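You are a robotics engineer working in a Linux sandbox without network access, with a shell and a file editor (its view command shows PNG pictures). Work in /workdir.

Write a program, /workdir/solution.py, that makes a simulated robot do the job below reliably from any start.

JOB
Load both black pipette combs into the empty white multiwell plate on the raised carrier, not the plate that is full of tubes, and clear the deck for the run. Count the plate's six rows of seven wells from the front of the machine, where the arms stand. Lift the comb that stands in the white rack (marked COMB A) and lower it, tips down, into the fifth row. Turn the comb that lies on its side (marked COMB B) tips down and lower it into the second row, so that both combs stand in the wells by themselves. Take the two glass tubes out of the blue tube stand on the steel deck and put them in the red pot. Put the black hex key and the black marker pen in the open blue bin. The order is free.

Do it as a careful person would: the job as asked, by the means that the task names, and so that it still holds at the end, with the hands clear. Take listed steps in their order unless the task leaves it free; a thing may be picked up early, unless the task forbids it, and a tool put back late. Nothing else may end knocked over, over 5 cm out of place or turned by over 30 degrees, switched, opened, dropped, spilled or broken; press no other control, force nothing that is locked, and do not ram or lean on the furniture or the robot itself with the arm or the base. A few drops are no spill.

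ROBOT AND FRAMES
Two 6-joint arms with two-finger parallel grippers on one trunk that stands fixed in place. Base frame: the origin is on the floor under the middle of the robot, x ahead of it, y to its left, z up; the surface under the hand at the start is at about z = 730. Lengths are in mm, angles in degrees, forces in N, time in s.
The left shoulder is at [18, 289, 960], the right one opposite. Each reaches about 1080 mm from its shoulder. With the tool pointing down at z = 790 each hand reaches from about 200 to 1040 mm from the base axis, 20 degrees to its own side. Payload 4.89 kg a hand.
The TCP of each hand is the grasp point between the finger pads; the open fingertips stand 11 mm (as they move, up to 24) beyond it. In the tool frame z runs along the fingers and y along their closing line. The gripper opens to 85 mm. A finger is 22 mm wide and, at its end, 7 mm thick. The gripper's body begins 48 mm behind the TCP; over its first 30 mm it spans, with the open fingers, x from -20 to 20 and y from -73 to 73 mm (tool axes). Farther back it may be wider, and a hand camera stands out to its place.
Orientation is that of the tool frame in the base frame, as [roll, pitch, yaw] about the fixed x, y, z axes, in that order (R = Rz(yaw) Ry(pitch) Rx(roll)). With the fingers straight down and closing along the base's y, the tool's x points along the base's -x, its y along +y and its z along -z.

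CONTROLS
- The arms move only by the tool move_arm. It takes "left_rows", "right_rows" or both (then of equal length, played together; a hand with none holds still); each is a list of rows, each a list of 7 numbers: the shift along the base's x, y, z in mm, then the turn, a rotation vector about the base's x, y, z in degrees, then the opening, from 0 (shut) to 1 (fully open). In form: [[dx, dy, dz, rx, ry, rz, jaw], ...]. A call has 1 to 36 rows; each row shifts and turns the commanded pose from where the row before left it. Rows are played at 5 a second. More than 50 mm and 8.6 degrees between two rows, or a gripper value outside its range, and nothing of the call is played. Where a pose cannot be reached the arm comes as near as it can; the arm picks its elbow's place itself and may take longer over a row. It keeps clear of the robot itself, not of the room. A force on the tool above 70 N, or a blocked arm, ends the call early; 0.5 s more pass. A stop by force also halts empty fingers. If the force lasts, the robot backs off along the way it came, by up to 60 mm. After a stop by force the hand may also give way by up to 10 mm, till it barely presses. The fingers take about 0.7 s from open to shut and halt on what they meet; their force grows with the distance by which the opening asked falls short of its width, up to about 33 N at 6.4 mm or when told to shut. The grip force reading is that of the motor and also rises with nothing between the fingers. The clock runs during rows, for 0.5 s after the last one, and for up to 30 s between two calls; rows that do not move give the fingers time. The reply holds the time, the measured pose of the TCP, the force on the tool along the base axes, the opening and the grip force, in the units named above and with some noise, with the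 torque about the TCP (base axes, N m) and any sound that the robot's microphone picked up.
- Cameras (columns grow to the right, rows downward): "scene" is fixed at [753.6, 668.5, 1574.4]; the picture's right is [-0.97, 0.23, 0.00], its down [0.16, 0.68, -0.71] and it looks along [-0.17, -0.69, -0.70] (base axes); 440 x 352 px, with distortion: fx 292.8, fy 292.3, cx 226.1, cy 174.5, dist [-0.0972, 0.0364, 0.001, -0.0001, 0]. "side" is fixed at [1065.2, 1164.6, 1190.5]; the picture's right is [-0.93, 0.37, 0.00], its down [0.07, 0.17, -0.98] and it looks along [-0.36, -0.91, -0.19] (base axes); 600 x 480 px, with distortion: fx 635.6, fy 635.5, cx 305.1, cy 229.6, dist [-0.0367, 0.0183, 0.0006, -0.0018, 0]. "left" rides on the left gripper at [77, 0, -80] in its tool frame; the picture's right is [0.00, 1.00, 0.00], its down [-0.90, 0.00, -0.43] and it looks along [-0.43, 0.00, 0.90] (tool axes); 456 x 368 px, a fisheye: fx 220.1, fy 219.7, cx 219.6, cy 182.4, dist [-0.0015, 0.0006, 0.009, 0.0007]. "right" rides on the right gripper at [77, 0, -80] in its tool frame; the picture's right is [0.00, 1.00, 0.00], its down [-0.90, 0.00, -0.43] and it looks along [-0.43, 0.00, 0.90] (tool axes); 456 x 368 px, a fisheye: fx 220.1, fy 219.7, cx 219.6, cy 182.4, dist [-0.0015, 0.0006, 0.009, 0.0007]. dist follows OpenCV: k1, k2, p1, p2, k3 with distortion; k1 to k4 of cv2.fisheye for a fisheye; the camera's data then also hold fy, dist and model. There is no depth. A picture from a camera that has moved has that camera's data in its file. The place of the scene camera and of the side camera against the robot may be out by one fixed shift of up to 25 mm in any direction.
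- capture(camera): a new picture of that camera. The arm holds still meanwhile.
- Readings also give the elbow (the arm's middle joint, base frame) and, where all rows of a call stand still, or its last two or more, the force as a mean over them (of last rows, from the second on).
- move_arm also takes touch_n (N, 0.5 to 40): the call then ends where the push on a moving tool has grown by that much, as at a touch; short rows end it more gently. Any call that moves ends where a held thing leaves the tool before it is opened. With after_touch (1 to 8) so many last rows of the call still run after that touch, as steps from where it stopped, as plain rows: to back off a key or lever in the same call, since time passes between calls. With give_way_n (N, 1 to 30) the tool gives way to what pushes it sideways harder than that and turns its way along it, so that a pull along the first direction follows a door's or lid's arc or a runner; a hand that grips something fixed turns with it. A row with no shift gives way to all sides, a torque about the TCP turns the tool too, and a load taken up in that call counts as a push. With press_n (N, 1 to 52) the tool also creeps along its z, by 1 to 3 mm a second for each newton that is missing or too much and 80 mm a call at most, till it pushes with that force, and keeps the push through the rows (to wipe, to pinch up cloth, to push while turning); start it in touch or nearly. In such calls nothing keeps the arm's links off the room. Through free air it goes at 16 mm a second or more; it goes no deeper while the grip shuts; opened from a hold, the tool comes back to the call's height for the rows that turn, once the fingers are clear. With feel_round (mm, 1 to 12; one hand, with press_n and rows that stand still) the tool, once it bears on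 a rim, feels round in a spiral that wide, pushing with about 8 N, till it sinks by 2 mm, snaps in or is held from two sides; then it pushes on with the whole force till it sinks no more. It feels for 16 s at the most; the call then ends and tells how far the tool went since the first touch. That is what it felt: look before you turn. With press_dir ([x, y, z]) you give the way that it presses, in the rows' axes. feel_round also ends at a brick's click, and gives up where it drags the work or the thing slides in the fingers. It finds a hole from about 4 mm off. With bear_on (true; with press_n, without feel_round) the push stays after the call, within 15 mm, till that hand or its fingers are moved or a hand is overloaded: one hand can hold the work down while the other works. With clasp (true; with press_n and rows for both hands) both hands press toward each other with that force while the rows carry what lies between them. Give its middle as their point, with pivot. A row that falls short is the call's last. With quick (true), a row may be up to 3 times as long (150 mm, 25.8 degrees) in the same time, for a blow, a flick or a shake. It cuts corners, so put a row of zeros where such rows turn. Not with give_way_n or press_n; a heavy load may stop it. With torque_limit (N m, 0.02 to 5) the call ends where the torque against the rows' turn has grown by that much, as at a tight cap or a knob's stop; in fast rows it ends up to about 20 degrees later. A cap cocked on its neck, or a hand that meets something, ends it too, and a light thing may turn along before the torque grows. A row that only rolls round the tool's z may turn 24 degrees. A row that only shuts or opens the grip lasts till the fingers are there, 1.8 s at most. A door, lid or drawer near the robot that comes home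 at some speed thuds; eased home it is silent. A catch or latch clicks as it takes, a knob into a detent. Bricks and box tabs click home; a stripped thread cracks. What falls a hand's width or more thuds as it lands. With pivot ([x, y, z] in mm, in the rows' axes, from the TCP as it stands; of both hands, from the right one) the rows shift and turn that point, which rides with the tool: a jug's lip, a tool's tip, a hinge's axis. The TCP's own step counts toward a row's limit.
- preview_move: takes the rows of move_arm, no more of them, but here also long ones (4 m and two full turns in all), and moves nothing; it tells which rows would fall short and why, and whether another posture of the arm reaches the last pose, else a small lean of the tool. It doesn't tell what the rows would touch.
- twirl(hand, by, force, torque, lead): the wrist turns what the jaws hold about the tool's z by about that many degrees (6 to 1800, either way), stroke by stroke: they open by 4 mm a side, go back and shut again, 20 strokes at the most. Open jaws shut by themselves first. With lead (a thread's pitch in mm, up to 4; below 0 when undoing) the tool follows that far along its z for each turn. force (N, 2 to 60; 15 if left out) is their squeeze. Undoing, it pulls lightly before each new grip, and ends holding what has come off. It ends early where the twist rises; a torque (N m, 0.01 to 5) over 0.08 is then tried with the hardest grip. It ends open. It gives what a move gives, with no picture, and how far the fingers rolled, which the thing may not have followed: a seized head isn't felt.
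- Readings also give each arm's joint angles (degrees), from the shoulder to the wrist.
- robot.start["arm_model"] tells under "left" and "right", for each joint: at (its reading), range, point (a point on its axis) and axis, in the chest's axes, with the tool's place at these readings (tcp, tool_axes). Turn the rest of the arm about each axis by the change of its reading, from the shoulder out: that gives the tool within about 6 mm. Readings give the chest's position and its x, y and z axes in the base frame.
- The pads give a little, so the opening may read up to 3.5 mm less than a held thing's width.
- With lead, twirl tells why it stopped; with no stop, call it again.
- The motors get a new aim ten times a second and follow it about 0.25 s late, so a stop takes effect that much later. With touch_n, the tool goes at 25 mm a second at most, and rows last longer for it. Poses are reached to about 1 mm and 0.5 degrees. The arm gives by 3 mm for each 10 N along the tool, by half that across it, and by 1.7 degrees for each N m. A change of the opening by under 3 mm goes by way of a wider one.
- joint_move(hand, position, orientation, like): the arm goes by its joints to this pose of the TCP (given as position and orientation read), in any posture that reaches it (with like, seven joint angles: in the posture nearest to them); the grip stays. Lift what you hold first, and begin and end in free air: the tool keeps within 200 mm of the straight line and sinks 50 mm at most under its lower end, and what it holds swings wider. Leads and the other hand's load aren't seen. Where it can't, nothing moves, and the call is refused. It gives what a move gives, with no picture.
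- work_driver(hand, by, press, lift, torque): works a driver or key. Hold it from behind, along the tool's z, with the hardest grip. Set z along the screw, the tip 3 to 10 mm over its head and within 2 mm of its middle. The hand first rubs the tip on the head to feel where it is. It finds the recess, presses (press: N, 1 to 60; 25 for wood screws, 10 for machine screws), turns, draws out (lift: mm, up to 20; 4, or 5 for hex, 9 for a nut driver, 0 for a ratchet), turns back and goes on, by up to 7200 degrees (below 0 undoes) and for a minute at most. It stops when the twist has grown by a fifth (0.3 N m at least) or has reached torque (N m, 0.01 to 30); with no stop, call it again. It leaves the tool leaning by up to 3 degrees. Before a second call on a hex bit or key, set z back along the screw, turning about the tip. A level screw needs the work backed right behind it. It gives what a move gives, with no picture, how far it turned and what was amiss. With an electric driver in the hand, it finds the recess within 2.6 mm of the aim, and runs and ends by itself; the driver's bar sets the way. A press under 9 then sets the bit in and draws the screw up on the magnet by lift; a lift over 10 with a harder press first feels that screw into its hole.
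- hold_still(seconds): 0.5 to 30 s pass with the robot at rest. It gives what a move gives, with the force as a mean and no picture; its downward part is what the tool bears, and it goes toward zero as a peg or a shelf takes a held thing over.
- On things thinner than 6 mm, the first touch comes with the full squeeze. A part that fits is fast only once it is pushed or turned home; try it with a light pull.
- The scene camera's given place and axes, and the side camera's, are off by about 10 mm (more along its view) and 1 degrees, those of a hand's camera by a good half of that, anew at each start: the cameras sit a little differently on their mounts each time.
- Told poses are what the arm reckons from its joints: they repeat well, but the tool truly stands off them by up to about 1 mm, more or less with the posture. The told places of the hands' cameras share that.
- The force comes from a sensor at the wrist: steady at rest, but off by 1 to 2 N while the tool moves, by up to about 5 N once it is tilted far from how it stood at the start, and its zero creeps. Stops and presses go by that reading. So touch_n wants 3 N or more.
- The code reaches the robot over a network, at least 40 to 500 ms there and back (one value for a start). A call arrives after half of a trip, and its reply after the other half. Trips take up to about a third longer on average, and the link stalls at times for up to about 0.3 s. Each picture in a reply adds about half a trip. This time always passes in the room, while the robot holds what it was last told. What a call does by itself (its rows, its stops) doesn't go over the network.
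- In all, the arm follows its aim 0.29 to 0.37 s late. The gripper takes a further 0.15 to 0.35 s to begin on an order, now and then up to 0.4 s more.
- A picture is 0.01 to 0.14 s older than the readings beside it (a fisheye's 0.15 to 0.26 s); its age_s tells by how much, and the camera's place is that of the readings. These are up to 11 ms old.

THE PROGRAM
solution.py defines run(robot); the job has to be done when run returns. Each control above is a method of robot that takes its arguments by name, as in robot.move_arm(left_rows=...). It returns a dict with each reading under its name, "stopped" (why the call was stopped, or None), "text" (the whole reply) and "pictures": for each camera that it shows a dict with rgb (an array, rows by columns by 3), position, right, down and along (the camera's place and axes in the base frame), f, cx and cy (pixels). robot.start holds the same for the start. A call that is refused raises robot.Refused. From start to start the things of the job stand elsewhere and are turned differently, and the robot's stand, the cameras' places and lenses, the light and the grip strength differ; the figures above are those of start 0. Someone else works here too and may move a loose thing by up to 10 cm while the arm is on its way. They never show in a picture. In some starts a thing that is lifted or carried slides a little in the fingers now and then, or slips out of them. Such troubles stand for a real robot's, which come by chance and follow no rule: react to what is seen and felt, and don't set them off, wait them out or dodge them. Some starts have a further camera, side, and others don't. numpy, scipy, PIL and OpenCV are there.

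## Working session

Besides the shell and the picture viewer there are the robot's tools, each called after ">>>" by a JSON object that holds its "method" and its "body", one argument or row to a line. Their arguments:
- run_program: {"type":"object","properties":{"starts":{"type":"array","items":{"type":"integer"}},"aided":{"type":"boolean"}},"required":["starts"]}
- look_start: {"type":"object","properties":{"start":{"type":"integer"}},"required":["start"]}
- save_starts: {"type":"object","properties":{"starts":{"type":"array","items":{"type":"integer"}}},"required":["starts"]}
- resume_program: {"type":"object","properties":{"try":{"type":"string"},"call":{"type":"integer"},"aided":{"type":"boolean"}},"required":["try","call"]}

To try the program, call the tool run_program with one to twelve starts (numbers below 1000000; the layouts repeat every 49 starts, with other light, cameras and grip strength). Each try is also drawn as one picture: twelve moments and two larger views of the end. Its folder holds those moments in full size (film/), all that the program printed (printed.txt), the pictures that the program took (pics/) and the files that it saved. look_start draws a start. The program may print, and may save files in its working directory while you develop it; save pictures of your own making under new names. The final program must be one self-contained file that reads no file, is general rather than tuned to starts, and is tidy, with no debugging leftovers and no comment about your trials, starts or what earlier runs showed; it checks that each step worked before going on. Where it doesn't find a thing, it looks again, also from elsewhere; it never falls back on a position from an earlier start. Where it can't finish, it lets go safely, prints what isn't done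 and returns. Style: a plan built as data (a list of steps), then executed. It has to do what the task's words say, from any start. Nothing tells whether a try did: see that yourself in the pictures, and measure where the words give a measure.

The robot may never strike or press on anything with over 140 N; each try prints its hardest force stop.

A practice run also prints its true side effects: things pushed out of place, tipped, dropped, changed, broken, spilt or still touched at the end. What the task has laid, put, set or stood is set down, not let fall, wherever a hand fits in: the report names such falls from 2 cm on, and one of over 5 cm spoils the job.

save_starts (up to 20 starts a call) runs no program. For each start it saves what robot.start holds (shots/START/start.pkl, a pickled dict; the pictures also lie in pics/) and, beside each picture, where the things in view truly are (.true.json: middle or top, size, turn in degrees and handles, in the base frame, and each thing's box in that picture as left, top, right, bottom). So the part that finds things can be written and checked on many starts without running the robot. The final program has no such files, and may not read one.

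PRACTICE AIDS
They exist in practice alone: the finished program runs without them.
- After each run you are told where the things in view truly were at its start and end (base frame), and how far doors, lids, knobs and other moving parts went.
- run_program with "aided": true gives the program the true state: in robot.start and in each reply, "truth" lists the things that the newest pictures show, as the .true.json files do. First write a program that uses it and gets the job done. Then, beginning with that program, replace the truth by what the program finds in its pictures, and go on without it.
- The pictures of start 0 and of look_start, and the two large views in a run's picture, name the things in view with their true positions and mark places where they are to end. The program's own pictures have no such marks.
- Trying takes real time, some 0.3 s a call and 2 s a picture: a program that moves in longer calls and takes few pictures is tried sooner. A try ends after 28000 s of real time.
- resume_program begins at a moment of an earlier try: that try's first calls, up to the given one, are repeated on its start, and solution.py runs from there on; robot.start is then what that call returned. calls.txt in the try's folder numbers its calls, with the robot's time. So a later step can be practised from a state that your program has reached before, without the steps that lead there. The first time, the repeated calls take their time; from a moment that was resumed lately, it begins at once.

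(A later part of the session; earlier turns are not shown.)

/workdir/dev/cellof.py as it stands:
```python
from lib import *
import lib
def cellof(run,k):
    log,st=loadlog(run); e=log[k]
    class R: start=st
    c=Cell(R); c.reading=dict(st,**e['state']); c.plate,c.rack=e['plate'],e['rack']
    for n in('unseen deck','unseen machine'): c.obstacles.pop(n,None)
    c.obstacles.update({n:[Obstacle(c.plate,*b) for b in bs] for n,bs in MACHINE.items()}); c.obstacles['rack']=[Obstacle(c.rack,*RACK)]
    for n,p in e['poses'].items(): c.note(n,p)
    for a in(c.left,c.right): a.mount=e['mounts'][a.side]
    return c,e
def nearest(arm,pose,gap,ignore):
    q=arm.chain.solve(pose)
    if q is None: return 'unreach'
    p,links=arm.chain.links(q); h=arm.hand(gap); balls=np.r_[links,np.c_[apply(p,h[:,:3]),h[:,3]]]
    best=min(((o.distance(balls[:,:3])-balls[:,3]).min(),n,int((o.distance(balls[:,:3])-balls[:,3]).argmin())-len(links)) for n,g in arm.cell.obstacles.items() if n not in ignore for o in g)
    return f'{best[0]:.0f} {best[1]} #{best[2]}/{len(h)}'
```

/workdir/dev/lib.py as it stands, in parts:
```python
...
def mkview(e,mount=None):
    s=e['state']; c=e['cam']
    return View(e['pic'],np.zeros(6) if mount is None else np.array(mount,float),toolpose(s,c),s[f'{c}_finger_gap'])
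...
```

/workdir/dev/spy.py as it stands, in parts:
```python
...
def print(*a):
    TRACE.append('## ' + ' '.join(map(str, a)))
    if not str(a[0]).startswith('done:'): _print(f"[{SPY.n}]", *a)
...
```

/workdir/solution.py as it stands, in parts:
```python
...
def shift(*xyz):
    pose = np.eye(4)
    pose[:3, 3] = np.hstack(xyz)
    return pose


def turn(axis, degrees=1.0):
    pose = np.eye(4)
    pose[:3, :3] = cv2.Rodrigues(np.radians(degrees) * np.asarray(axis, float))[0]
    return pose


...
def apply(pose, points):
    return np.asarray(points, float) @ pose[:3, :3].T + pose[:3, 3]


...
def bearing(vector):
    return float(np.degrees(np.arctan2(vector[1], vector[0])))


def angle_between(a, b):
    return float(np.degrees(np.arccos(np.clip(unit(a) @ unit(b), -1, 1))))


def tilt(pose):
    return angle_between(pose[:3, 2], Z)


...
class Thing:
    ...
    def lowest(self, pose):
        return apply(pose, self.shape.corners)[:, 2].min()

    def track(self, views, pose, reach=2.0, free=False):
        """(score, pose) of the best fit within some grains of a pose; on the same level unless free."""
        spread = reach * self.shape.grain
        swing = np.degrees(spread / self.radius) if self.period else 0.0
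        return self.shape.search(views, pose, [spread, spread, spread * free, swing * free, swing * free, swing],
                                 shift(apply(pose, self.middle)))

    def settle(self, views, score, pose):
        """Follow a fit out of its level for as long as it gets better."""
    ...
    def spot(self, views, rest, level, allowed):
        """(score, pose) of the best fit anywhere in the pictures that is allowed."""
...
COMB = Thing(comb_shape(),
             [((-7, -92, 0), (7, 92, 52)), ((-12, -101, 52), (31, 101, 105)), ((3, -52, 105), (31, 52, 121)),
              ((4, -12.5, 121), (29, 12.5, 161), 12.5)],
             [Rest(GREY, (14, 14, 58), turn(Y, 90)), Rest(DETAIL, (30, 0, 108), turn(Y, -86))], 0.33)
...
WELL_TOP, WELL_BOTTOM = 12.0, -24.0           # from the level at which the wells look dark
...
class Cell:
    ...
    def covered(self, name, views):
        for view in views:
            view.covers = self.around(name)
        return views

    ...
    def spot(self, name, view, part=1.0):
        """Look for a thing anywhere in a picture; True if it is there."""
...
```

View /workdir/tmp/a.png

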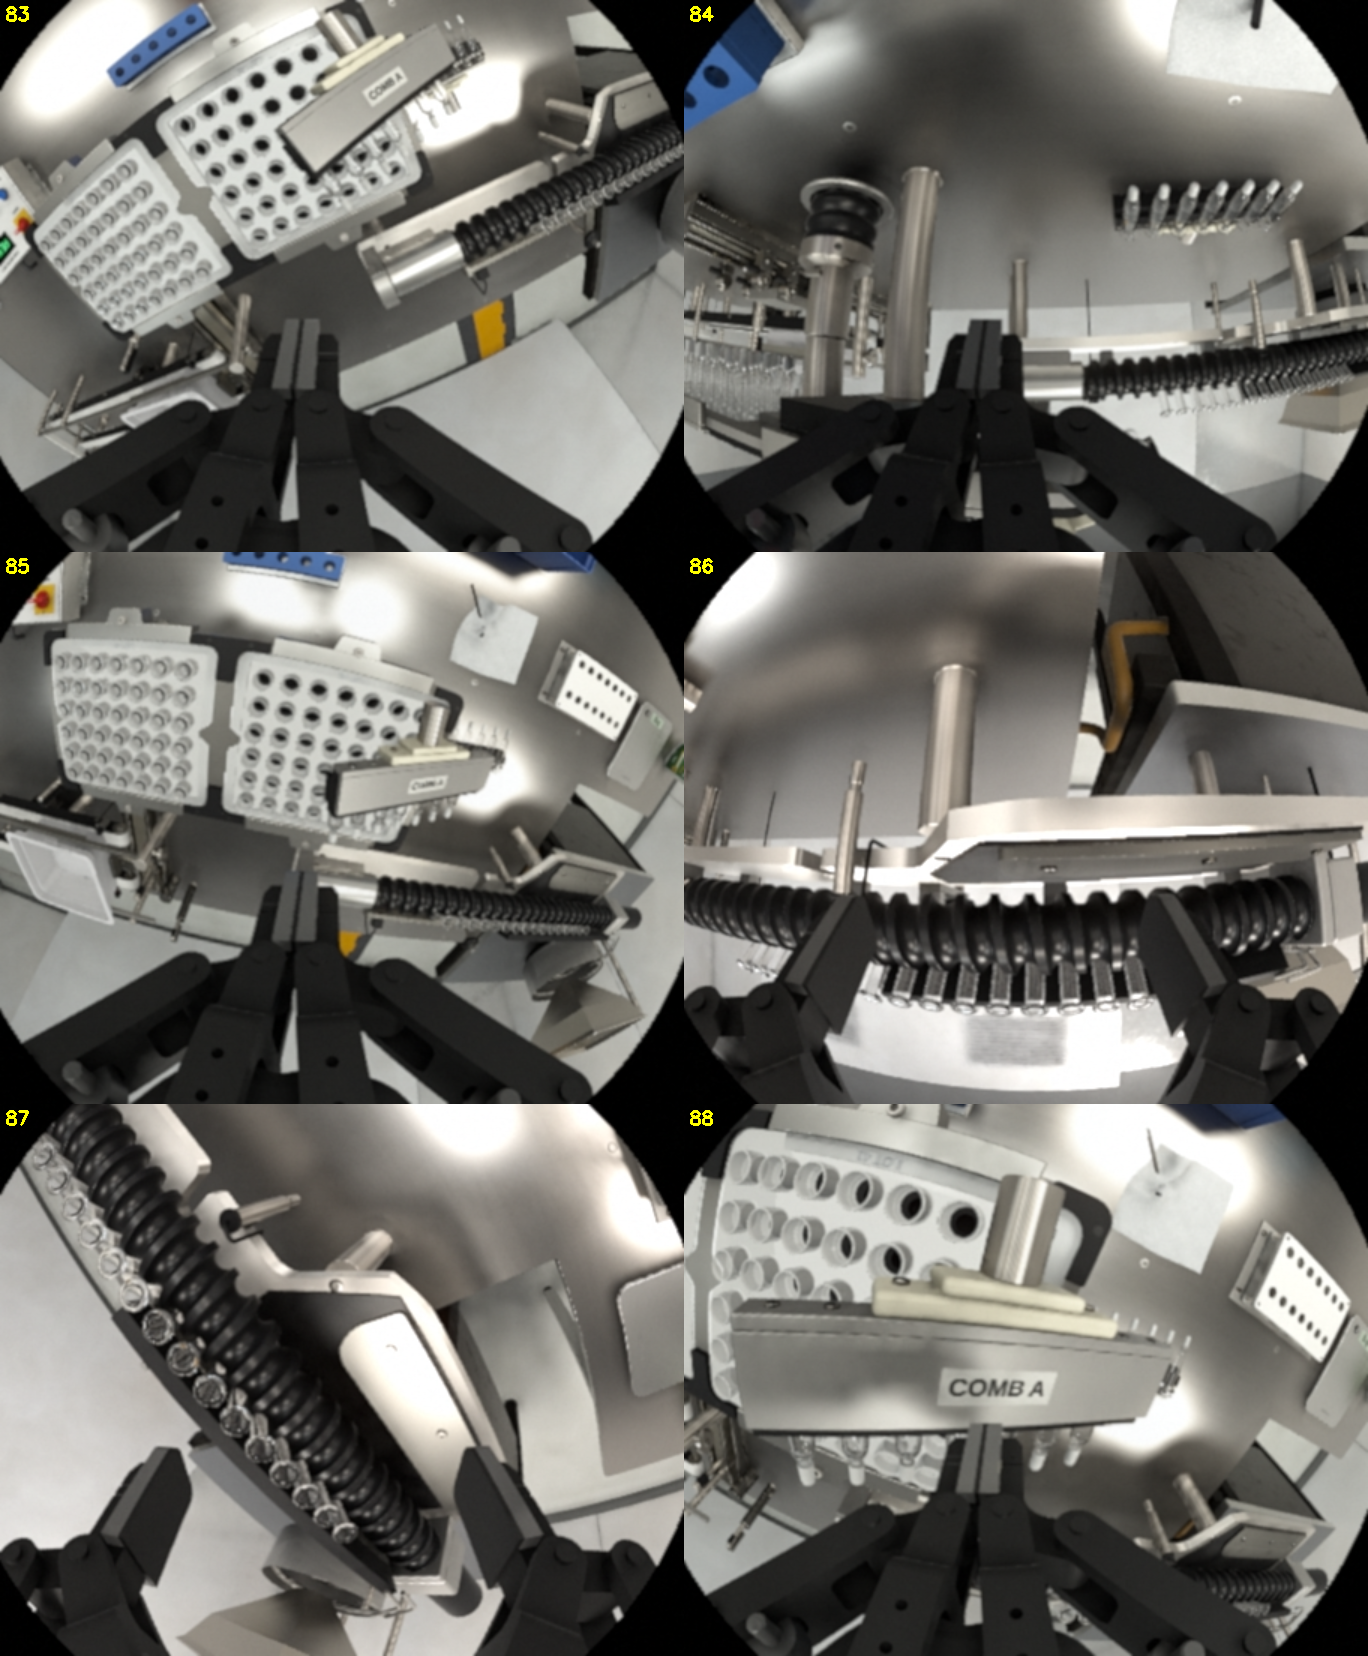

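```bash
cd /workdir && cmp solution.py tmp/solution_clean_v2.py && echo same && cat > dev/top.py <<'EOF'
from cellof import *
for k in (83,85):
    c,e=cellof('041_start235',k)
    v=mkview(e,e['mounts'][e['cam']]); name='comb A'
    c.covered(name,[v])
    print(k,'plate',c.plate[:3,3],'eye',v.eye)
    mid=apply(c.plate,(0,0,WELL_TOP))
    for rest in COMB.rests:
        t=time.time()
        s,p=COMB.spot([v],rest,mid[2],lambda pts:np.linalg.norm((pts-mid)[:,:2],axis=1)<220)
        if p is not None:
            s2,p2=COMB.settle([v],s,p)
            print('  rest',round(s,2),apply(p,COMB.middle),round(bearing(p[:3,2])),round(tilt(p)),'->',round(s2,2),apply(p2,COMB.middle),round(tilt(p2)),round(time.time()-t,1))
    for ang in (-86,-95,-105,-78):
      best=[]
      for yaw in (9,):
        g=shift(758,-143,1017)@turn(Z,yaw)@turn(Y,ang)@shift(-COMB.middle)
        s,p=COMB.track([v],g,2.0,free=True); s,p=COMB.settle([v],s,p)
        print('  true guess',ang,round(s,2),apply(p,COMB.middle),round(bearing(p[:3,2])),round(tilt(p),1),'roll',round(90-angle_between(p[:3,1],Z),1),'low',round(COMB.lowest(p)-mid[2],1))
EOF
cd dev && timeout 280 python3 top.py
```

```text
same
83 plate [ 780.73 -232.68  987.75] eye [ 715.38 -206.   1325.56]
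  rest 0.23 [ 919.1  -161.08 1021.  ] 180 90 -> 0.23 [ 919.1  -161.08 1021.  ] 90 7.3
  rest 0.27 [ 870.4  -108.79 1020.71] 0 86 -> 0.27 [ 870.4  -108.79 1020.71] 86 9.3
  true guess -86 0.35 [ 756.93 -140.97 1013.96] -169 83.0 roll -9.9 low -24.0
  true guess -95 0.32 [ 757.86 -140.25 1015.64] -166 90.7 roll -4.5 low -12.1
  true guess -105 0.31 [ 760.99 -138.93 1014.59] -168 106.3 roll -4.1 low -14.3
  true guess -78 0.33 [ 754.91 -140.22 1018.83] -168 79.7 roll -7.3 low -19.3
85 plate [ 780.73 -232.68  987.75] eye [ 625.08 -267.78 1319.74]
  rest 0.23 [ 851.78 -119.32 1021.  ] 0 90 -> 0.23 [ 851.78 -119.32 1021.  ] 90 7.3
  rest 0.25 [ 754.28 -144.96 1020.71] -153 86 -> 0.25 [ 754.28 -144.96 1020.71] 86 9.2
  true guess -86 0.31 [ 752.5  -137.91 1020.42] -164 87.2 roll -12.0 low -17.6
  true guess -95 0.32 [ 756.98 -140.42 1015.75] -159 98.5 roll -5.1 low -13.9
  true guess -105 0.33 [ 760.18 -139.05 1013.58] -160 103.8 roll -6.8 low -19.0
  true guess -78 0.24 [ 754.72 -149.83 1011.07] -162 77.5 roll -2.6 low -23.0
```

>>> {"method": "run_program", "body": {
  "starts": [305,306,307,309,310,311,312,313,314,315,316,317],
  "aided": false
}}

```text
start 305: the program ran to its end; ended at 549 s after 196 calls; force stops 0; side effects: none; picture: runs/043_start305/film.png
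truly, at the start (base frame, mm): pipette comb middle [600.0, 340.0, 815.0], turned -90.0 degrees; left plate fifth row top [876.0, -183.0, 964.0], turned -90.0 degrees; pipette comb middle [865.0, 91.0, 751.0], turned -82.0 degrees; left plate second row top [785.0, -183.0, 964.0], turned -90.0 degrees; glass tube middle [600.0, -236.0, 788.0], turned -90.0 degrees; reject pot middle [398.0, -475.0, 773.0], turned 138.0 degrees; glass tube middle [600.0, -308.0, 788.0], turned -90.0 degrees; hex key middle [615.0, -123.0, 732.0], turned 162.0 degrees; parts bin middle [401.0, 173.0, 792.0], turned -51.0 degrees; marker pen middle [484.0, -42.0, 739.0], turned 130.0 degrees; glass tube middle [755.0, -378.0, 955.0], turned -90.0 degrees; glass tube middle [755.0, -350.0, 955.0], turned -90.0 degrees; glass tube middle [755.0, -407.0, 955.0], turned -90.0 degrees; glass tube middle [755.0, -435.0, 955.0], turned -90.0 degrees; glass tube middle [755.0, -464.0, 955.0], turned -90.0 degrees; glass tube middle [786.0, -379.0, 955.0], turned -90.0 degrees
truly, at the end (base frame, mm): pipette comb middle [894.0, -183.0, 1043.0], turned -90.0 degrees; pipette comb middle [803.0, -183.0, 1043.0], turned -90.0 degrees; left plate second row top [786.0, -183.0, 964.0], turned -90.0 degrees; glass tube middle [374.0, -479.0, 778.0], turned -119.0 degrees; reject pot middle [398.0, -475.0, 773.0], turned 138.0 degrees; glass tube middle [421.0, -475.0, 778.0], turned -119.0 degrees; hex key middle [432.0, 172.0, 736.0], turned -143.0 degrees; parts bin middle [401.0, 173.0, 792.0], turned -51.0 degrees; marker pen middle [396.0, 174.0, 743.0], turned 38.0 degrees; spray bottle trigger middle [586.0, 802.0, 955.0], turned to -0.0 degrees (shut 0.0, open 20.0)
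truly, parts that move: plate carrier turns from 0 (shut) to 180 (open) degrees: 0 at the start, 0 to 0 on the way, -0 at the end; spray bottle trigger turns from 0 (shut) to 20 (open) degrees: -0 at the start, -0 to -0 on the way, -0 at the end; black feed screw turns from 0 (shut) to 360 (open) degrees: -0 at the start, -0 to -0 on the way, -0 at the end; digital scale tare button slides from 0 (shut) to 2 (open) mm: -0 at the start, -0 to -0 on the way, -0 at the end; reset button slides from 0 (shut) to 4 (open) mm: -0 at the start, -0 to -0 on the way, -0 at the end; lift column slides from 0 (shut) to 120 (open) mm: -0 at the start, -0 to -0 on the way, -0 at the end; far left machine door turns from 0 (shut) to 100 (open) degrees: 0 at the start, 0 to 0 on the way, 0 at the end; middle left machine door turns from 0 (shut) to 100 (open) degrees: 0 at the start, 0 to 0 on the way, 0 at the end
done: find the empty plate
done: find the rack
done: survey the deck
done: first tube into the pot
done: second tube into the pot
done: hex key into the bin
done: marker pen into the bin
done: comb A into the fifth row
done: comb B into the second row
done: comb A still in its row
done: left hand clear
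done: right hand clear
the job is done

start 306: the program ran to its end; ended at 522 s after 189 calls; force stops 0; side effects: none; picture: runs/043_start306/film.png
truly, at the start (base frame, mm): pipette comb middle [600.0, 390.0, 815.0], turned -90.0 degrees; left plate fifth row top [876.0, -133.0, 964.0], turned -90.0 degrees; pipette comb middle [865.0, 141.0, 751.0], turned -82.0 degrees; left plate second row top [785.0, -133.0, 964.0], turned -90.0 degrees; glass tube middle [600.0, -186.0, 788.0], turned -90.0 degrees; reject pot middle [423.0, -368.0, 773.0], turned 59.0 degrees; glass tube middle [600.0, -258.0, 788.0], turned -90.0 degrees; hex key middle [542.0, -22.0, 732.0], turned -57.0 degrees; parts bin middle [400.0, 231.0, 792.0], turned -52.0 degrees; marker pen middle [364.0, -168.0, 739.0], turned -8.0 degrees
truly, at the end (base frame, mm): pipette comb middle [894.0, -133.0, 1043.0], turned -90.0 degrees; pipette comb middle [803.0, -133.0, 1043.0], turned -90.0 degrees; left plate second row top [786.0, -133.0, 964.0], turned -90.0 degrees; glass tube middle [399.0, -367.0, 778.0], turned -119.0 degrees; reject pot middle [423.0, -368.0, 773.0], turned 59.0 degrees; glass tube middle [446.0, -365.0, 778.0], turned -119.0 degrees; hex key middle [379.0, 238.0, 736.0], turned 37.0 degrees; parts bin middle [400.0, 231.0, 792.0], turned -52.0 degrees; marker pen middle [405.0, 223.0, 742.0], turned 40.0 degrees
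truly, parts that move: spray bottle trigger turns from 0 (shut) to 20 (open) degrees: -0 at the start, -0 to -0 on the way, -0 at the end; plate carrier turns from 0 (shut) to 180 (open) degrees: 0 at the start, 0 to 0 on the way, -0 at the end; black feed screw turns from 0 (shut) to 360 (open) degrees: -0 at the start, -0 to -0 on the way, -0 at the end; digital scale tare button slides from 0 (shut) to 2 (open) mm: -0 at the start, -0 to -0 on the way, -0 at the end; lift column slides from 0 (shut) to 120 (open) mm: -0 at the start, -0 to -0 on the way, -0 at the end; middle left machine door turns from 0 (shut) to 100 (open) degrees: 0 at the start, 0 to 0 on the way, 0 at the end
done: find the empty plate
done: find the rack
done: survey the deck
done: first tube into the pot
done: second tube into the pot
done: hex key into the bin
done: marker pen into the bin
done: comb A into the fifth row
done: comb B into the second row
done: comb A still in its row
done: left hand clear
done: right hand clear
the job is done

start 307: the program ran to its end; ended at 605 s after 214 calls; force stops 0; side effects: none; picture: runs/043_start307/film.png
truly, at the start (base frame, mm): pipette comb middle [550.0, 340.0, 815.0], turned -90.0 degrees; left plate fifth row top [826.0, -183.0, 964.0], turned -90.0 degrees; pipette comb middle [815.0, 91.0, 751.0], turned -82.0 degrees; left plate second row top [735.0, -183.0, 964.0], turned -90.0 degrees; glass tube middle [550.0, -236.0, 788.0], turned -90.0 degrees; reject pot middle [451.0, -396.0, 773.0], turned -176.0 degrees; glass tube middle [550.0, -308.0, 788.0], turned -90.0 degrees; hex key middle [604.0, -87.0, 732.0], turned -39.0 degrees; parts bin middle [365.0, 145.0, 792.0], turned 152.0 degrees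; marker pen middle [458.0, -49.0, 739.0], turned -179.0 degrees; glass tube middle [705.0, -350.0, 955.0], turned -90.0 degrees; glass tube middle [705.0, -378.0, 955.0], turned -90.0 degrees; glass tube middle [705.0, -407.0, 955.0], turned -90.0 degrees; glass tube middle [736.0, -350.0, 955.0], turned -90.0 degrees; glass tube middle [736.0, -379.0, 955.0], turned -90.0 degrees; glass tube middle [705.0, -435.0, 955.0], turned -90.0 degrees
truly, at the end (base frame, mm): pipette comb middle [844.0, -184.0, 1043.0], turned -90.0 degrees; pipette comb middle [753.0, -184.0, 1043.0], turned -90.0 degrees; left plate second row top [736.0, -184.0, 964.0], turned -90.0 degrees; glass tube middle [428.0, -396.0, 778.0], turned -122.0 degrees; reject pot middle [451.0, -396.0, 773.0], turned -176.0 degrees; glass tube middle [475.0, -394.0, 778.0], turned -108.0 degrees; hex key middle [373.0, 119.0, 736.0], turned -120.0 degrees; parts bin middle [365.0, 145.0, 792.0], turned 152.0 degrees; marker pen middle [361.0, 149.0, 742.0], turned -121.0 degrees; spray bottle trigger middle [536.0, 802.0, 955.0], turned to -0.0 degrees (shut 0.0, open 20.0); glass tube middle [705.0, -520.0, 955.0], turned -90.0 degrees
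truly, parts that move: spray bottle trigger turns from 0 (shut) to 20 (open) degrees: -0 at the start, -0 to -0 on the way, -0 at the end; plate carrier turns from 0 (shut) to 180 (open) degrees: 0 at the start, 0 to 0 on the way, -0 at the end; black feed screw turns from 0 (shut) to 360 (open) degrees: -0 at the start, -0 to -0 on the way, -0 at the end; digital scale tare button slides from 0 (shut) to 2 (open) mm: -0 at the start, -0 to -0 on the way, -0 at the end; lift column slides from 0 (shut) to 120 (open) mm: -0 at the start, -0 to -0 on the way, -0 at the end; far left machine door turns from 0 (shut) to 100 (open) degrees: 0 at the start, 0 to 0 on the way, 0 at the end
done: find the empty plate
done: find the rack
done: survey the deck
done: first tube into the pot
done: second tube into the pot
done: hex key into the bin
done: marker pen into the bin
done: comb A into the fifth row
done: comb B into the second row
done: comb A still in its row
done: left hand clear
done: right hand clear
the job is done

start 309: the program ran to its end; ended at 619 s after 213 calls; force stops 0; side effects: none; picture: runs/043_start309/film.png
truly, at the start (base frame, mm): pipette comb middle [600.0, 390.0, 815.0], turned -90.0 degrees; left plate fifth row top [876.0, -133.0, 964.0], turned -90.0 degrees; pipette comb middle [865.0, 141.0, 751.0], turned -82.0 degrees; left plate second row top [785.0, -133.0, 964.0], turned -90.0 degrees; glass tube middle [600.0, -186.0, 788.0], turned -90.0 degrees; reject pot middle [457.0, -455.0, 773.0], turned 154.0 degrees; glass tube middle [600.0, -258.0, 788.0], turned -90.0 degrees; hex key middle [356.0, -123.0, 732.0], turned -60.0 degrees; parts bin middle [381.0, 202.0, 792.0], turned -28.0 degrees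; marker pen middle [493.0, -117.0, 739.0], turned -135.0 degrees; glass tube middle [755.0, -300.0, 955.0], turned -90.0 degrees; glass tube middle [755.0, -328.0, 955.0], turned -90.0 degrees; glass tube middle [755.0, -357.0, 955.0], turned -90.0 degrees; glass tube middle [755.0, -385.0, 955.0], turned -90.0 degrees; glass tube middle [786.0, -300.0, 955.0], turned -90.0 degrees; glass tube middle [755.0, -414.0, 955.0], turned -90.0 degrees
truly, at the end (base frame, mm): pipette comb middle [894.0, -133.0, 1043.0], turned -90.0 degrees; left plate fifth row top [877.0, -133.0, 964.0], turned -90.0 degrees; pipette comb middle [803.0, -133.0, 1043.0], turned -90.0 degrees; left plate second row top [786.0, -133.0, 964.0], turned -90.0 degrees; glass tube middle [433.0, -456.0, 778.0], turned -118.0 degrees; reject pot middle [457.0, -455.0, 773.0], turned 154.0 degrees; glass tube middle [481.0, -455.0, 778.0], turned -120.0 degrees; hex key middle [385.0, 143.0, 736.0], turned 67.0 degrees; parts bin middle [381.0, 202.0, 792.0], turned -28.0 degrees; marker pen middle [388.0, 213.0, 743.0], turned 62.0 degrees
truly, parts that move: plate carrier turns from 0 (shut) to 180 (open) degrees: 0 at the start, 0 to 0 on the way, -0 at the end; spray bottle trigger turns from 0 (shut) to 20 (open) degrees: -0 at the start, -0 to -0 on the way, -0 at the end; black feed screw turns from 0 (shut) to 360 (open) degrees: -0 at the start, -0 to -0 on the way, -0 at the end; digital scale tare button slides from 0 (shut) to 2 (open) mm: -0 at the start, -0 to -0 on the way, -0 at the end; reset button slides from 0 (shut) to 4 (open) mm: -0 at the start, -0 to -0 on the way, -0 at the end; feed button slides from 0 (shut) to 4 (open) mm: -0 at the start, -0 to -0 on the way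, -0 at the end; middle left machine door turns from 0 (shut) to 100 (open) degrees: 0 at the start, 0 to 0 on the way, 0 at the end; lift column slides from 0 (shut) to 120 (open) mm: -0 at the start, -0 to -0 on the way, -0 at the end
done: find the empty plate
done: find the rack
done: survey the deck
done: first tube into the pot
done: second tube into the pot
hex key into the bin: the fingers missed the key
hex key into the bin: the key slipped out of the fingers
hex key into the bin: stopped in row 1 (right hand): the held thing left the tool; the commanded pose is now the measured one
hex key into the bin: the key slipped out of the fingers
done: hex key into the bin
done: marker pen into the bin
done: comb A into the fifth row
done: comb B into the second row
done: comb A still in its row
done: left hand clear
done: right hand clear
the job is done

start 310: the program ran to its end; ended at 801 s after 277 calls; force stops 0; side effects: none; picture: runs/043_start310/film.png
truly, at the start (base frame, mm): pipette comb middle [600.0, 340.0, 815.0], turned -90.0 degrees; left plate fifth row top [876.0, -183.0, 964.0], turned -90.0 degrees; pipette comb middle [865.0, 91.0, 751.0], turned -82.0 degrees; left plate second row top [786.0, -183.0, 964.0], turned -90.0 degrees; glass tube middle [600.0, -236.0, 788.0], turned -90.0 degrees; reject pot middle [327.0, -97.0, 773.0], turned 3.0 degrees; glass tube middle [600.0, -308.0, 788.0], turned -90.0 degrees; hex key middle [469.0, -43.0, 732.0], turned -74.0 degrees; parts bin middle [408.0, 148.0, 792.0], turned 167.0 degrees; marker pen middle [417.0, -122.0, 739.0], turned -98.0 degrees; glass tube middle [755.0, -350.0, 955.0], turned -90.0 degrees; glass tube middle [755.0, -378.0, 955.0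], turned -90.0 degrees; glass tube middle [755.0, -407.0, 955.0], turned -90.0 degrees; glass tube middle [755.0, -435.0, 955.0], turned -90.0 degrees; glass tube middle [786.0, -350.0, 955.0], turned -90.0 degrees; glass tube middle [786.0, -378.0, 955.0], turned -90.0 degrees
truly, at the end (base frame, mm): pipette comb middle [894.0, -183.0, 1043.0], turned -90.0 degrees; pipette comb middle [803.0, -183.0, 1043.0], turned -90.0 degrees; left plate second row top [786.0, -183.0, 964.0], turned -90.0 degrees; glass tube middle [303.0, -98.0, 778.0], turned -118.0 degrees; reject pot middle [327.0, -97.0, 773.0], turned 3.0 degrees; glass tube middle [351.0, -98.0, 778.0], turned -89.0 degrees; hex key middle [429.0, 162.0, 736.0], turned -108.0 degrees; parts bin middle [408.0, 148.0, 792.0], turned 167.0 degrees; marker pen middle [405.0, 167.0, 744.0], turned 72.0 degrees; spray bottle trigger middle [586.0, 803.0, 955.0], turned to -0.0 degrees (shut 0.0, open 20.0)
truly, parts that move: plate carrier turns from 0 (shut) to 180 (open) degrees: 0 at the start, 0 to 0 on the way, -0 at the end; spray bottle trigger turns from 0 (shut) to 20 (open) degrees: -0 at the start, -0 to -0 on the way, -0 at the end; black feed screw turns from 0 (shut) to 360 (open) degrees: -0 at the start, -0 to -0 on the way, -0 at the end; digital scale tare button slides from 0 (shut) to 2 (open) mm: -0 at the start, -0 to -0 on the way, -0 at the end; middle left machine door turns from 0 (shut) to 100 (open) degrees: 0 at the start, 0 to 0 on the way, 0 at the end; lift column slides from 0 (shut) to 120 (open) mm: -0 at the start, -0 to -0 on the way, -0 at the end; far left machine door turns from 0 (shut) to 100 (open) degrees: 0 at the start, 0 to 0 on the way, 0 at the end
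done: find the empty plate
done: find the rack
done: survey the deck
done: first tube into the pot
done: second tube into the pot
hex key into the bin: the key slipped out of the fingers
hex key into the bin: the key slipped out of the fingers
done: hex key into the bin
done: marker pen into the bin
done: comb A into the fifth row
comb B into the second row: the comb B slipped out of the fingers
done: comb B into the second row
done: comb A still in its row
done: left hand clear
done: right hand clear
the job is done

start 311: the program ran to its end; ended at 673 s after 227 calls; force stops 0; side effects: hex key was dropped, not set down; hex key was let fall 8 cm into its place; picture: runs/043_start311/film.png
truly, at the start (base frame, mm): pipette comb middle [650.0, 340.0, 815.0], turned -90.0 degrees; left plate fifth row top [926.0, -183.0, 964.0], turned -90.0 degrees; pipette comb middle [915.0, 91.0, 751.0], turned -82.0 degrees; left plate second row top [835.0, -183.0, 964.0], turned -90.0 degrees; glass tube middle [650.0, -236.0, 788.0], turned -90.0 degrees; reject pot middle [377.0, -520.0, 773.0], turned 86.0 degrees; glass tube middle [650.0, -308.0, 788.0], turned -90.0 degrees; hex key middle [628.0, -139.0, 732.0], turned 142.0 degrees; parts bin middle [433.0, 151.0, 792.0], turned 98.0 degrees; marker pen middle [396.0, -86.0, 739.0], turned -5.0 degrees; glass tube middle [805.0, -350.0, 955.0], turned -90.0 degrees; glass tube middle [805.0, -378.0, 955.0], turned -90.0 degrees; glass tube middle [805.0, -407.0, 955.0], turned -90.0 degrees
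truly, at the end (base frame, mm): pipette comb middle [944.0, -183.0, 1043.0], turned -90.0 degrees; left plate fifth row top [927.0, -183.0, 964.0], turned -90.0 degrees; pipette comb middle [853.0, -183.0, 1043.0], turned -90.0 degrees; left plate second row top [836.0, -183.0, 964.0], turned -90.0 degrees; glass tube middle [400.0, -520.0, 778.0], turned -119.0 degrees; reject pot middle [377.0, -520.0, 773.0], turned 86.0 degrees; glass tube middle [353.0, -523.0, 778.0], turned -118.0 degrees; hex key middle [657.0, -226.0, 732.0], turned -180.0 degrees; parts bin middle [433.0, 151.0, 792.0], turned 98.0 degrees; marker pen middle [435.0, 152.0, 743.0], turned -173.0 degrees
truly, parts that move: spray bottle trigger turns from 0 (shut) to 20 (open) degrees: -0 at the start, -0 to -0 on the way, -0 at the end; plate carrier turns from 0 (shut) to 180 (open) degrees: 0 at the start, 0 to 0 on the way, -0 at the end; black feed screw turns from 0 (shut) to 360 (open) degrees: -0 at the start, -0 to -0 on the way, -0 at the end; digital scale tare button slides from 0 (shut) to 2 (open) mm: -0 at the start, -0 to -0 on the way, -0 at the end; reset button slides from 0 (shut) to 4 (open) mm: -0 at the start, -0 to -0 on the way, -0 at the end; feed button slides from 0 (shut) to 4 (open) mm: -0 at the start, -0 to -0 on the way, -0 at the end; main switch turns from 0 (shut) to 90 (open) degrees: 90 at the start, 90 to 90 on the way, 90 at the end; lift column slides from 0 (shut) to 120 (open) mm: -0 at the start, -0 to -0 on the way, -0 at the end
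done: find the empty plate
done: find the rack
done: survey the deck
done: first tube into the pot
done: second tube into the pot
hex key into the bin: the fingers missed the key
hex key into the bin: the key slipped out of the fingers
right arm: stopped in row 1 (right hand): the held thing left the tool; the commanded pose is now the measured one
hex key into the bin: no room for the hand at the key
hex key into the bin: no room for the hand at the key
hex key into the bin: no room for the hand at the key
hex key into the bin: no room for the hand at the key
hex key into the bin: no room for the hand at the key
hex key into the bin: no room for the hand at the key
done: marker pen into the bin
done: comb A into the fifth row
done: comb B into the second row
done: comb A still in its row
done: left hand clear
done: right hand clear
not done: hex key into the bin

start 312: the program ran to its end; ended at 708 s after 235 calls; force stops 0; side effects: none; picture: runs/043_start312/film.png
truly, at the start (base frame, mm): pipette comb middle [600.0, 340.0, 815.0], turned -90.0 degrees; left plate fifth row top [876.0, -183.0, 964.0], turned -90.0 degrees; pipette comb middle [865.0, 91.0, 751.0], turned -82.0 degrees; left plate second row top [785.0, -183.0, 964.0], turned -90.0 degrees; glass tube middle [600.0, -236.0, 788.0], turned -90.0 degrees; reject pot middle [377.0, -210.0, 773.0], turned 176.0 degrees; glass tube middle [600.0, -308.0, 788.0], turned -90.0 degrees; hex key middle [518.0, -245.0, 732.0], turned 76.0 degrees; parts bin middle [398.0, 169.0, 792.0], turned 48.0 degrees; marker pen middle [449.0, -42.0, 739.0], turned 2.0 degrees
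truly, at the end (base frame, mm): pipette comb middle [894.0, -184.0, 1043.0], turned -90.0 degrees; left plate fifth row top [877.0, -184.0, 964.0], turned -90.0 degrees; pipette comb middle [803.0, -183.0, 1043.0], turned -90.0 degrees; left plate second row top [786.0, -183.0, 964.0], turned -90.0 degrees; glass tube middle [354.0, -210.0, 778.0], turned -120.0 degrees; reject pot middle [377.0, -210.0, 773.0], turned 176.0 degrees; glass tube middle [401.0, -211.0, 778.0], turned -122.0 degrees; hex key middle [397.0, 216.0, 736.0], turned -101.0 degrees; parts bin middle [398.0, 169.0, 792.0], turned 48.0 degrees; marker pen middle [396.0, 163.0, 748.0], turned 138.0 degrees
truly, parts that move: spray bottle trigger turns from 0 (shut) to 20 (open) degrees: -0 at the start, -0 to -0 on the way, -0 at the end; plate carrier turns from 0 (shut) to 180 (open) degrees: 0 at the start, 0 to 0 on the way, -0 at the end; black feed screw turns from 0 (shut) to 360 (open) degrees: -0 at the start, -0 to -0 on the way, -0 at the end; digital scale tare button slides from 0 (shut) to 2 (open) mm: -0 at the start, -0 to -0 on the way, -0 at the end; middle left machine door turns from 0 (shut) to 100 (open) degrees: 0 at the start, 0 to 0 on the way, 0 at the end; lift column slides from 0 (shut) to 120 (open) mm: -0 at the start, -0 to -0 on the way, -0 at the end
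done: find the empty plate
done: find the rack
done: survey the deck
done: first tube into the pot
done: second tube into the pot
done: hex key into the bin
done: marker pen into the bin
done: comb A into the fifth row
comb B into the second row: the comb B slipped out of the fingers
done: comb B into the second row
done: comb A still in its row
done: left hand clear
done: right hand clear
the job is done

start 313: the program ran to its end; ended at 632 s after 200 calls; force stops 0; side effects: none; picture: runs/043_start313/film.png
truly, at the start (base frame, mm): pipette comb middle [550.0, 340.0, 815.0], turned -90.0 degrees; left plate fifth row top [826.0, -183.0, 964.0], turned -90.0 degrees; pipette comb middle [815.0, 91.0, 751.0], turned -82.0 degrees; left plate second row top [736.0, -183.0, 964.0], turned -90.0 degrees; glass tube middle [550.0, -236.0, 788.0], turned -90.0 degrees; reject pot middle [336.0, -462.0, 773.0], turned 146.0 degrees; glass tube middle [550.0, -308.0, 788.0], turned -90.0 degrees; hex key middle [435.0, -274.0, 732.0], turned -12.0 degrees; parts bin middle [341.0, 114.0, 792.0], turned -100.0 degrees; marker pen middle [549.0, -25.0, 739.0], turned -175.0 degrees; glass tube middle [705.0, -350.0, 955.0], turned -90.0 degrees; glass tube middle [705.0, -378.0, 955.0], turned -90.0 degrees; glass tube middle [705.0, -407.0, 955.0], turned -90.0 degrees; glass tube middle [705.0, -435.0, 955.0], turned -90.0 degrees; glass tube middle [736.0, -350.0, 955.0], turned -90.0 degrees; glass tube middle [736.0, -378.0, 955.0], turned -90.0 degrees
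truly, at the end (base frame, mm): pipette comb middle [844.0, -183.0, 1043.0], turned -90.0 degrees; pipette comb middle [753.0, -183.0, 1043.0], turned -90.0 degrees; left plate second row top [736.0, -183.0, 964.0], turned -90.0 degrees; glass tube middle [327.0, -485.0, 778.0], turned -59.0 degrees; reject pot middle [336.0, -462.0, 773.0], turned 146.0 degrees; glass tube middle [360.0, -465.0, 778.0], turned -119.0 degrees; hex key middle [332.0, 134.0, 736.0], turned -10.0 degrees; parts bin middle [341.0, 114.0, 792.0], turned -100.0 degrees; marker pen middle [345.0, 107.0, 744.0], turned 170.0 degrees; spray bottle trigger middle [536.0, 803.0, 955.0], turned to -0.0 degrees (shut 0.0, open 20.0); glass tube middle [705.0, -520.0, 955.0], turned -90.0 degrees
truly, parts that move: spray bottle trigger turns from 0 (shut) to 20 (open) degrees: -0 at the start, -0 to -0 on the way, -0 at the end; plate carrier turns from 0 (shut) to 180 (open) degrees: 0 at the start, 0 to 0 on the way, -0 at the end; black feed screw turns from 0 (shut) to 360 (open) degrees: -0 at the start, -0 to -0 on the way, -0 at the end; digital scale tare button slides from 0 (shut) to 2 (open) mm: -0 at the start, -0 to -0 on the way, -0 at the end; reset button slides from 0 (shut) to 4 (open) mm: -0 at the start, -0 to -0 on the way, -0 at the end; feed button slides from 0 (shut) to 4 (open) mm: -0 at the start, -0 to -0 on the way, -0 at the end; lift column slides from 0 (shut) to 120 (open) mm: -0 at the start, -0 to -0 on the way, -0 at the end; far left machine door turns from 0 (shut) to 100 (open) degrees: 0 at the start, 0 to 0 on the way, 0 at the end
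done: find the empty plate
done: find the rack
done: survey the deck
done: first tube into the pot
done: second tube into the pot
done: hex key into the bin
done: marker pen into the bin
done: comb A into the fifth row
done: comb B into the second row
done: comb A still in its row
done: left hand clear
done: right hand clear
the job is done

start 314: the program ran to its end; ended at 773 s after 262 calls; force stops 0; side effects: none; picture: runs/043_start314/film.png
truly, at the start (base frame, mm): pipette comb middle [600.0, 290.0, 815.0], turned -90.0 degrees; left plate fifth row top [876.0, -233.0, 964.0], turned -90.0 degrees; pipette comb middle [865.0, 41.0, 751.0], turned -82.0 degrees; left plate second row top [786.0, -233.0, 964.0], turned -90.0 degrees; glass tube middle [600.0, -286.0, 788.0], turned -90.0 degrees; reject pot middle [458.0, -464.0, 773.0], turned 179.0 degrees; glass tube middle [600.0, -358.0, 788.0], turned -90.0 degrees; hex key middle [658.0, -140.0, 732.0], turned -77.0 degrees; parts bin middle [401.0, 38.0, 792.0], turned 85.0 degrees; marker pen middle [470.0, -121.0, 739.0], turned -136.0 degrees; glass tube middle [755.0, -400.0, 955.0], turned -90.0 degrees; glass tube middle [755.0, -428.0, 955.0], turned -90.0 degrees; glass tube middle [755.0, -457.0, 955.0], turned -90.0 degrees; glass tube middle [755.0, -485.0, 955.0], turned -90.0 degrees; glass tube middle [786.0, -400.0, 955.0], turned -90.0 degrees; glass tube middle [786.0, -428.0, 955.0], turned -90.0 degrees
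truly, at the end (base frame, mm): pipette comb middle [894.0, -233.0, 1043.0], turned -90.0 degrees; left plate fifth row top [877.0, -233.0, 964.0], turned -90.0 degrees; pipette comb middle [803.0, -233.0, 1043.0], turned -90.0 degrees; left plate second row top [786.0, -233.0, 964.0], turned -90.0 degrees; glass tube middle [482.0, -463.0, 778.0], turned -119.0 degrees; reject pot middle [458.0, -464.0, 773.0], turned 179.0 degrees; glass tube middle [435.0, -464.0, 778.0], turned -126.0 degrees; hex key middle [364.0, 22.0, 736.0], turned 174.0 degrees; parts bin middle [401.0, 38.0, 792.0], turned 85.0 degrees; marker pen middle [403.0, 41.0, 743.0], turned 173.0 degrees; spray bottle trigger middle [586.0, 753.0, 955.0], turned to -0.0 degrees (shut 0.0, open 20.0)
truly, parts that move: spray bottle trigger turns from 0 (shut) to 20 (open) degrees: -0 at the start, -0 to -0 on the way, -0 at the end; plate carrier turns from 0 (shut) to 180 (open) degrees: 0 at the start, 0 to 0 on the way, -0 at the end; digital scale tare button slides from 0 (shut) to 2 (open) mm: -0 at the start, -0 to -0 on the way, -0 at the end; black feed screw turns from 0 (shut) to 360 (open) degrees: -0 at the start, -0 to -0 on the way, -0 at the end; lift column slides from 0 (shut) to 120 (open) mm: -0 at the start, -0 to -0 on the way, -0 at the end; middle left machine door turns from 0 (shut) to 100 (open) degrees: 0 at the start, 0 to 0 on the way, 0 at the end
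done: find the empty plate
done: find the rack
done: survey the deck
done: first tube into the pot
second tube into the pot: the tube is not to be seen in the pot
done: second tube into the pot
hex key into the bin: the key slipped out of the fingers
hex key into the bin: the key slipped out of the fingers
done: hex key into the bin
done: marker pen into the bin
done: comb A into the fifth row
done: comb B into the second row
done: comb A still in its row
done: left hand clear
done: right hand clear
the job is done

start 315: the program ran to its end; ended at 606 s after 209 calls; force stops 0; side effects: none; picture: runs/043_start315/film.png
truly, at the start (base frame, mm): pipette comb middle [600.0, 340.0, 815.0], turned -90.0 degrees; left plate fifth row top [876.0, -183.0, 964.0], turned -90.0 degrees; pipette comb middle [865.0, 91.0, 751.0], turned -82.0 degrees; left plate second row top [785.0, -183.0, 964.0], turned -90.0 degrees; glass tube middle [600.0, -236.0, 788.0], turned -90.0 degrees; reject pot middle [385.0, -173.0, 773.0], turned 145.0 degrees; glass tube middle [600.0, -308.0, 788.0], turned -90.0 degrees; hex key middle [478.0, -301.0, 732.0], turned -30.0 degrees; parts bin middle [410.0, 200.0, 792.0], turned 0.0 degrees; marker pen middle [347.0, 0.0, 739.0], turned 140.0 degrees
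truly, at the end (base frame, mm): pipette comb middle [894.0, -183.0, 1043.0], turned -90.0 degrees; pipette comb middle [803.0, -183.0, 1043.0], turned -90.0 degrees; left plate second row top [786.0, -183.0, 964.0], turned -90.0 degrees; glass tube middle [362.0, -177.0, 778.0], turned -119.0 degrees; reject pot middle [385.0, -173.0, 773.0], turned 145.0 degrees; glass tube middle [409.0, -172.0, 777.0], turned -94.0 degrees; hex key middle [427.0, 190.0, 736.0], turned 91.0 degrees; parts bin middle [410.0, 200.0, 792.0], turned 0.0 degrees; marker pen middle [403.0, 196.0, 744.0], turned 91.0 degrees; spray bottle trigger middle [586.0, 802.0, 955.0], turned to -0.0 degrees (shut 0.0, open 20.0)
truly, parts that move: spray bottle trigger turns from 0 (shut) to 20 (open) degrees: -0 at the start, -0 to -0 on the way, -0 at the end; plate carrier turns from 0 (shut) to 180 (open) degrees: 0 at the start, 0 to 0 on the way, -0 at the end; black feed screw turns from 0 (shut) to 360 (open) degrees: -0 at the start, -0 to -0 on the way, -0 at the end; digital scale tare button slides from 0 (shut) to 2 (open) mm: -0 at the start, -0 to -0 on the way, -0 at the end; middle left machine door turns from 0 (shut) to 100 (open) degrees: 0 at the start, 0 to 0 on the way, 0 at the end; lift column slides from 0 (shut) to 120 (open) mm: -0 at the start, -0 to -0 on the way, -0 at the end; far left machine door turns from 0 (shut) to 100 (open) degrees: 0 at the start, 0 to 0 on the way, 0 at the end
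done: find the empty plate
done: find the rack
done: survey the deck
done: first tube into the pot
done: second tube into the pot
hex key into the bin: the key slipped out of the fingers
done: hex key into the bin
done: marker pen into the bin
done: comb A into the fifth row
done: comb B into the second row
done: comb A still in its row
done: left hand clear
done: right hand clear
the job is done

start 316: the program ran to its end; ended at 603 s after 221 calls; force stops 0; side effects: none; picture: runs/043_start316/film.png
truly, at the start (base frame, mm): pipette comb middle [650.0, 390.0, 815.0], turned -90.0 degrees; left plate fifth row top [926.0, -133.0, 964.0], turned -90.0 degrees; pipette comb middle [915.0, 141.0, 751.0], turned -82.0 degrees; left plate second row top [835.0, -133.0, 964.0], turned -90.0 degrees; glass tube middle [650.0, -186.0, 788.0], turned -90.0 degrees; reject pot middle [447.0, -490.0, 773.0], turned -139.0 degrees; glass tube middle [650.0, -258.0, 788.0], turned -90.0 degrees; hex key middle [560.0, 49.0, 732.0], turned 93.0 degrees; parts bin middle [417.0, 233.0, 792.0], turned 5.0 degrees; marker pen middle [409.0, -164.0, 739.0], turned -66.0 degrees
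truly, at the end (base frame, mm): pipette comb middle [944.0, -134.0, 1043.0], turned -90.0 degrees; pipette comb middle [853.0, -133.0, 1043.0], turned -90.0 degrees; left plate second row top [836.0, -134.0, 964.0], turned -90.0 degrees; glass tube middle [471.0, -494.0, 778.0], turned -122.0 degrees; reject pot middle [447.0, -490.0, 773.0], turned -139.0 degrees; glass tube middle [423.0, -493.0, 778.0], turned -118.0 degrees; hex key middle [436.0, 222.0, 736.0], turned -86.0 degrees; parts bin middle [417.0, 233.0, 792.0], turned 5.0 degrees; marker pen middle [405.0, 247.0, 742.0], turned -86.0 degrees
truly, parts that move: plate carrier turns from 0 (shut) to 180 (open) degrees: 0 at the start, 0 to 0 on the way, -0 at the end; digital scale tare button slides from 0 (shut) to 2 (open) mm: -0 at the start, -0 to -0 on the way, -0 at the end; black feed screw turns from 0 (shut) to 360 (open) degrees: -0 at the start, -0 to -0 on the way, -0 at the end; spray bottle trigger turns from 0 (shut) to 20 (open) degrees: -0 at the start, -0 to -0 on the way, -0 at the end; lift column slides from 0 (shut) to 120 (open) mm: -0 at the start, -0 to -0 on the way, -0 at the end; main switch turns from 0 (shut) to 90 (open) degrees: 90 at the start, 90 to 90 on the way, 90 at the end; reset button slides from 0 (shut) to 4 (open) mm: -0 at the start, -0 to -0 on the way, -0 at the end; feed button slides from 0 (shut) to 4 (open) mm: -0 at the start, -0 to -0 on the way, -0 at the end
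done: find the empty plate
done: find the rack
done: survey the deck
done: first tube into the pot
done: second tube into the pot
hex key into the bin: the fingers missed the key
done: hex key into the bin
done: marker pen into the bin
done: comb A into the fifth row
done: comb B into the second row
done: comb A still in its row
done: left hand clear
done: right hand clear
the job is done

start 317: the program ran to its end; ended at 548 s after 195 calls; force stops 0; side effects: none; picture: runs/043_start317/film.png
truly, at the start (base frame, mm): pipette comb middle [650.0, 340.0, 815.0], turned -90.0 degrees; left plate fifth row top [926.0, -183.0, 964.0], turned -90.0 degrees; pipette comb middle [915.0, 91.0, 751.0], turned -82.0 degrees; left plate second row top [835.0, -183.0, 964.0], turned -90.0 degrees; glass tube middle [650.0, -236.0, 788.0], turned -90.0 degrees; reject pot middle [430.0, -524.0, 773.0], turned 127.0 degrees; glass tube middle [650.0, -308.0, 788.0], turned -90.0 degrees; hex key middle [478.0, -128.0, 732.0], turned -105.0 degrees; parts bin middle [445.0, 145.0, 792.0], turned 102.0 degrees; marker pen middle [471.0, -282.0, 739.0], turned 106.0 degrees; glass tube middle [805.0, -350.0, 955.0], turned -90.0 degrees; glass tube middle [805.0, -378.0, 955.0], turned -90.0 degrees; glass tube middle [805.0, -407.0, 955.0], turned -90.0 degrees; glass tube middle [805.0, -435.0, 955.0], turned -90.0 degrees; glass tube middle [836.0, -350.0, 955.0], turned -90.0 degrees; glass tube middle [836.0, -379.0, 955.0], turned -90.0 degrees
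truly, at the end (base frame, mm): pipette comb middle [944.0, -183.0, 1043.0], turned -90.0 degrees; pipette comb middle [853.0, -183.0, 1043.0], turned -90.0 degrees; left plate second row top [836.0, -183.0, 964.0], turned -90.0 degrees; glass tube middle [453.0, -526.0, 778.0], turned -118.0 degrees; reject pot middle [430.0, -524.0, 773.0], turned 127.0 degrees; glass tube middle [405.0, -524.0, 778.0], turned -119.0 degrees; hex key middle [462.0, 130.0, 736.0], turned -170.0 degrees; parts bin middle [445.0, 145.0, 792.0], turned 102.0 degrees; marker pen middle [446.0, 154.0, 742.0], turned -167.0 degrees; spray bottle trigger middle [636.0, 802.0, 955.0], turned to -0.0 degrees (shut 0.0, open 20.0)
truly, parts that move: plate carrier turns from 0 (shut) to 180 (open) degrees: 0 at the start, 0 to 0 on the way, -0 at the end; spray bottle trigger turns from 0 (shut) to 20 (open) degrees: -0 at the start, -0 to -0 on the way, -0 at the end; digital scale tare button slides from 0 (shut) to 2 (open) mm: -0 at the start, -0 to -0 on the way, -0 at the end; black feed screw turns from 0 (shut) to 360 (open) degrees: -0 at the start, -0 to -0 on the way, -0 at the end; reset button slides from 0 (shut) to 4 (open) mm: -0 at the start, -0 to -0 on the way, -0 at the end; feed button slides from 0 (shut) to 4 (open) mm: -0 at the start, -0 to -0 on the way, -0 at the end; main switch turns from 0 (shut) to 90 (open) degrees: 90 at the start, 90 to 90 on the way, 90 at the end; middle left machine door turns from 0 (shut) to 100 (open) degrees: 0 at the start, 0 to 0 on the way, 0 at the end
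done: find the empty plate
done: find the rack
done: survey the deck
done: first tube into the pot
done: second tube into the pot
done: hex key into the bin
done: marker pen into the bin
done: comb A into the fifth row
done: comb B into the second row
done: comb A still in its row
done: left hand clear
done: right hand clear
the job is done
```

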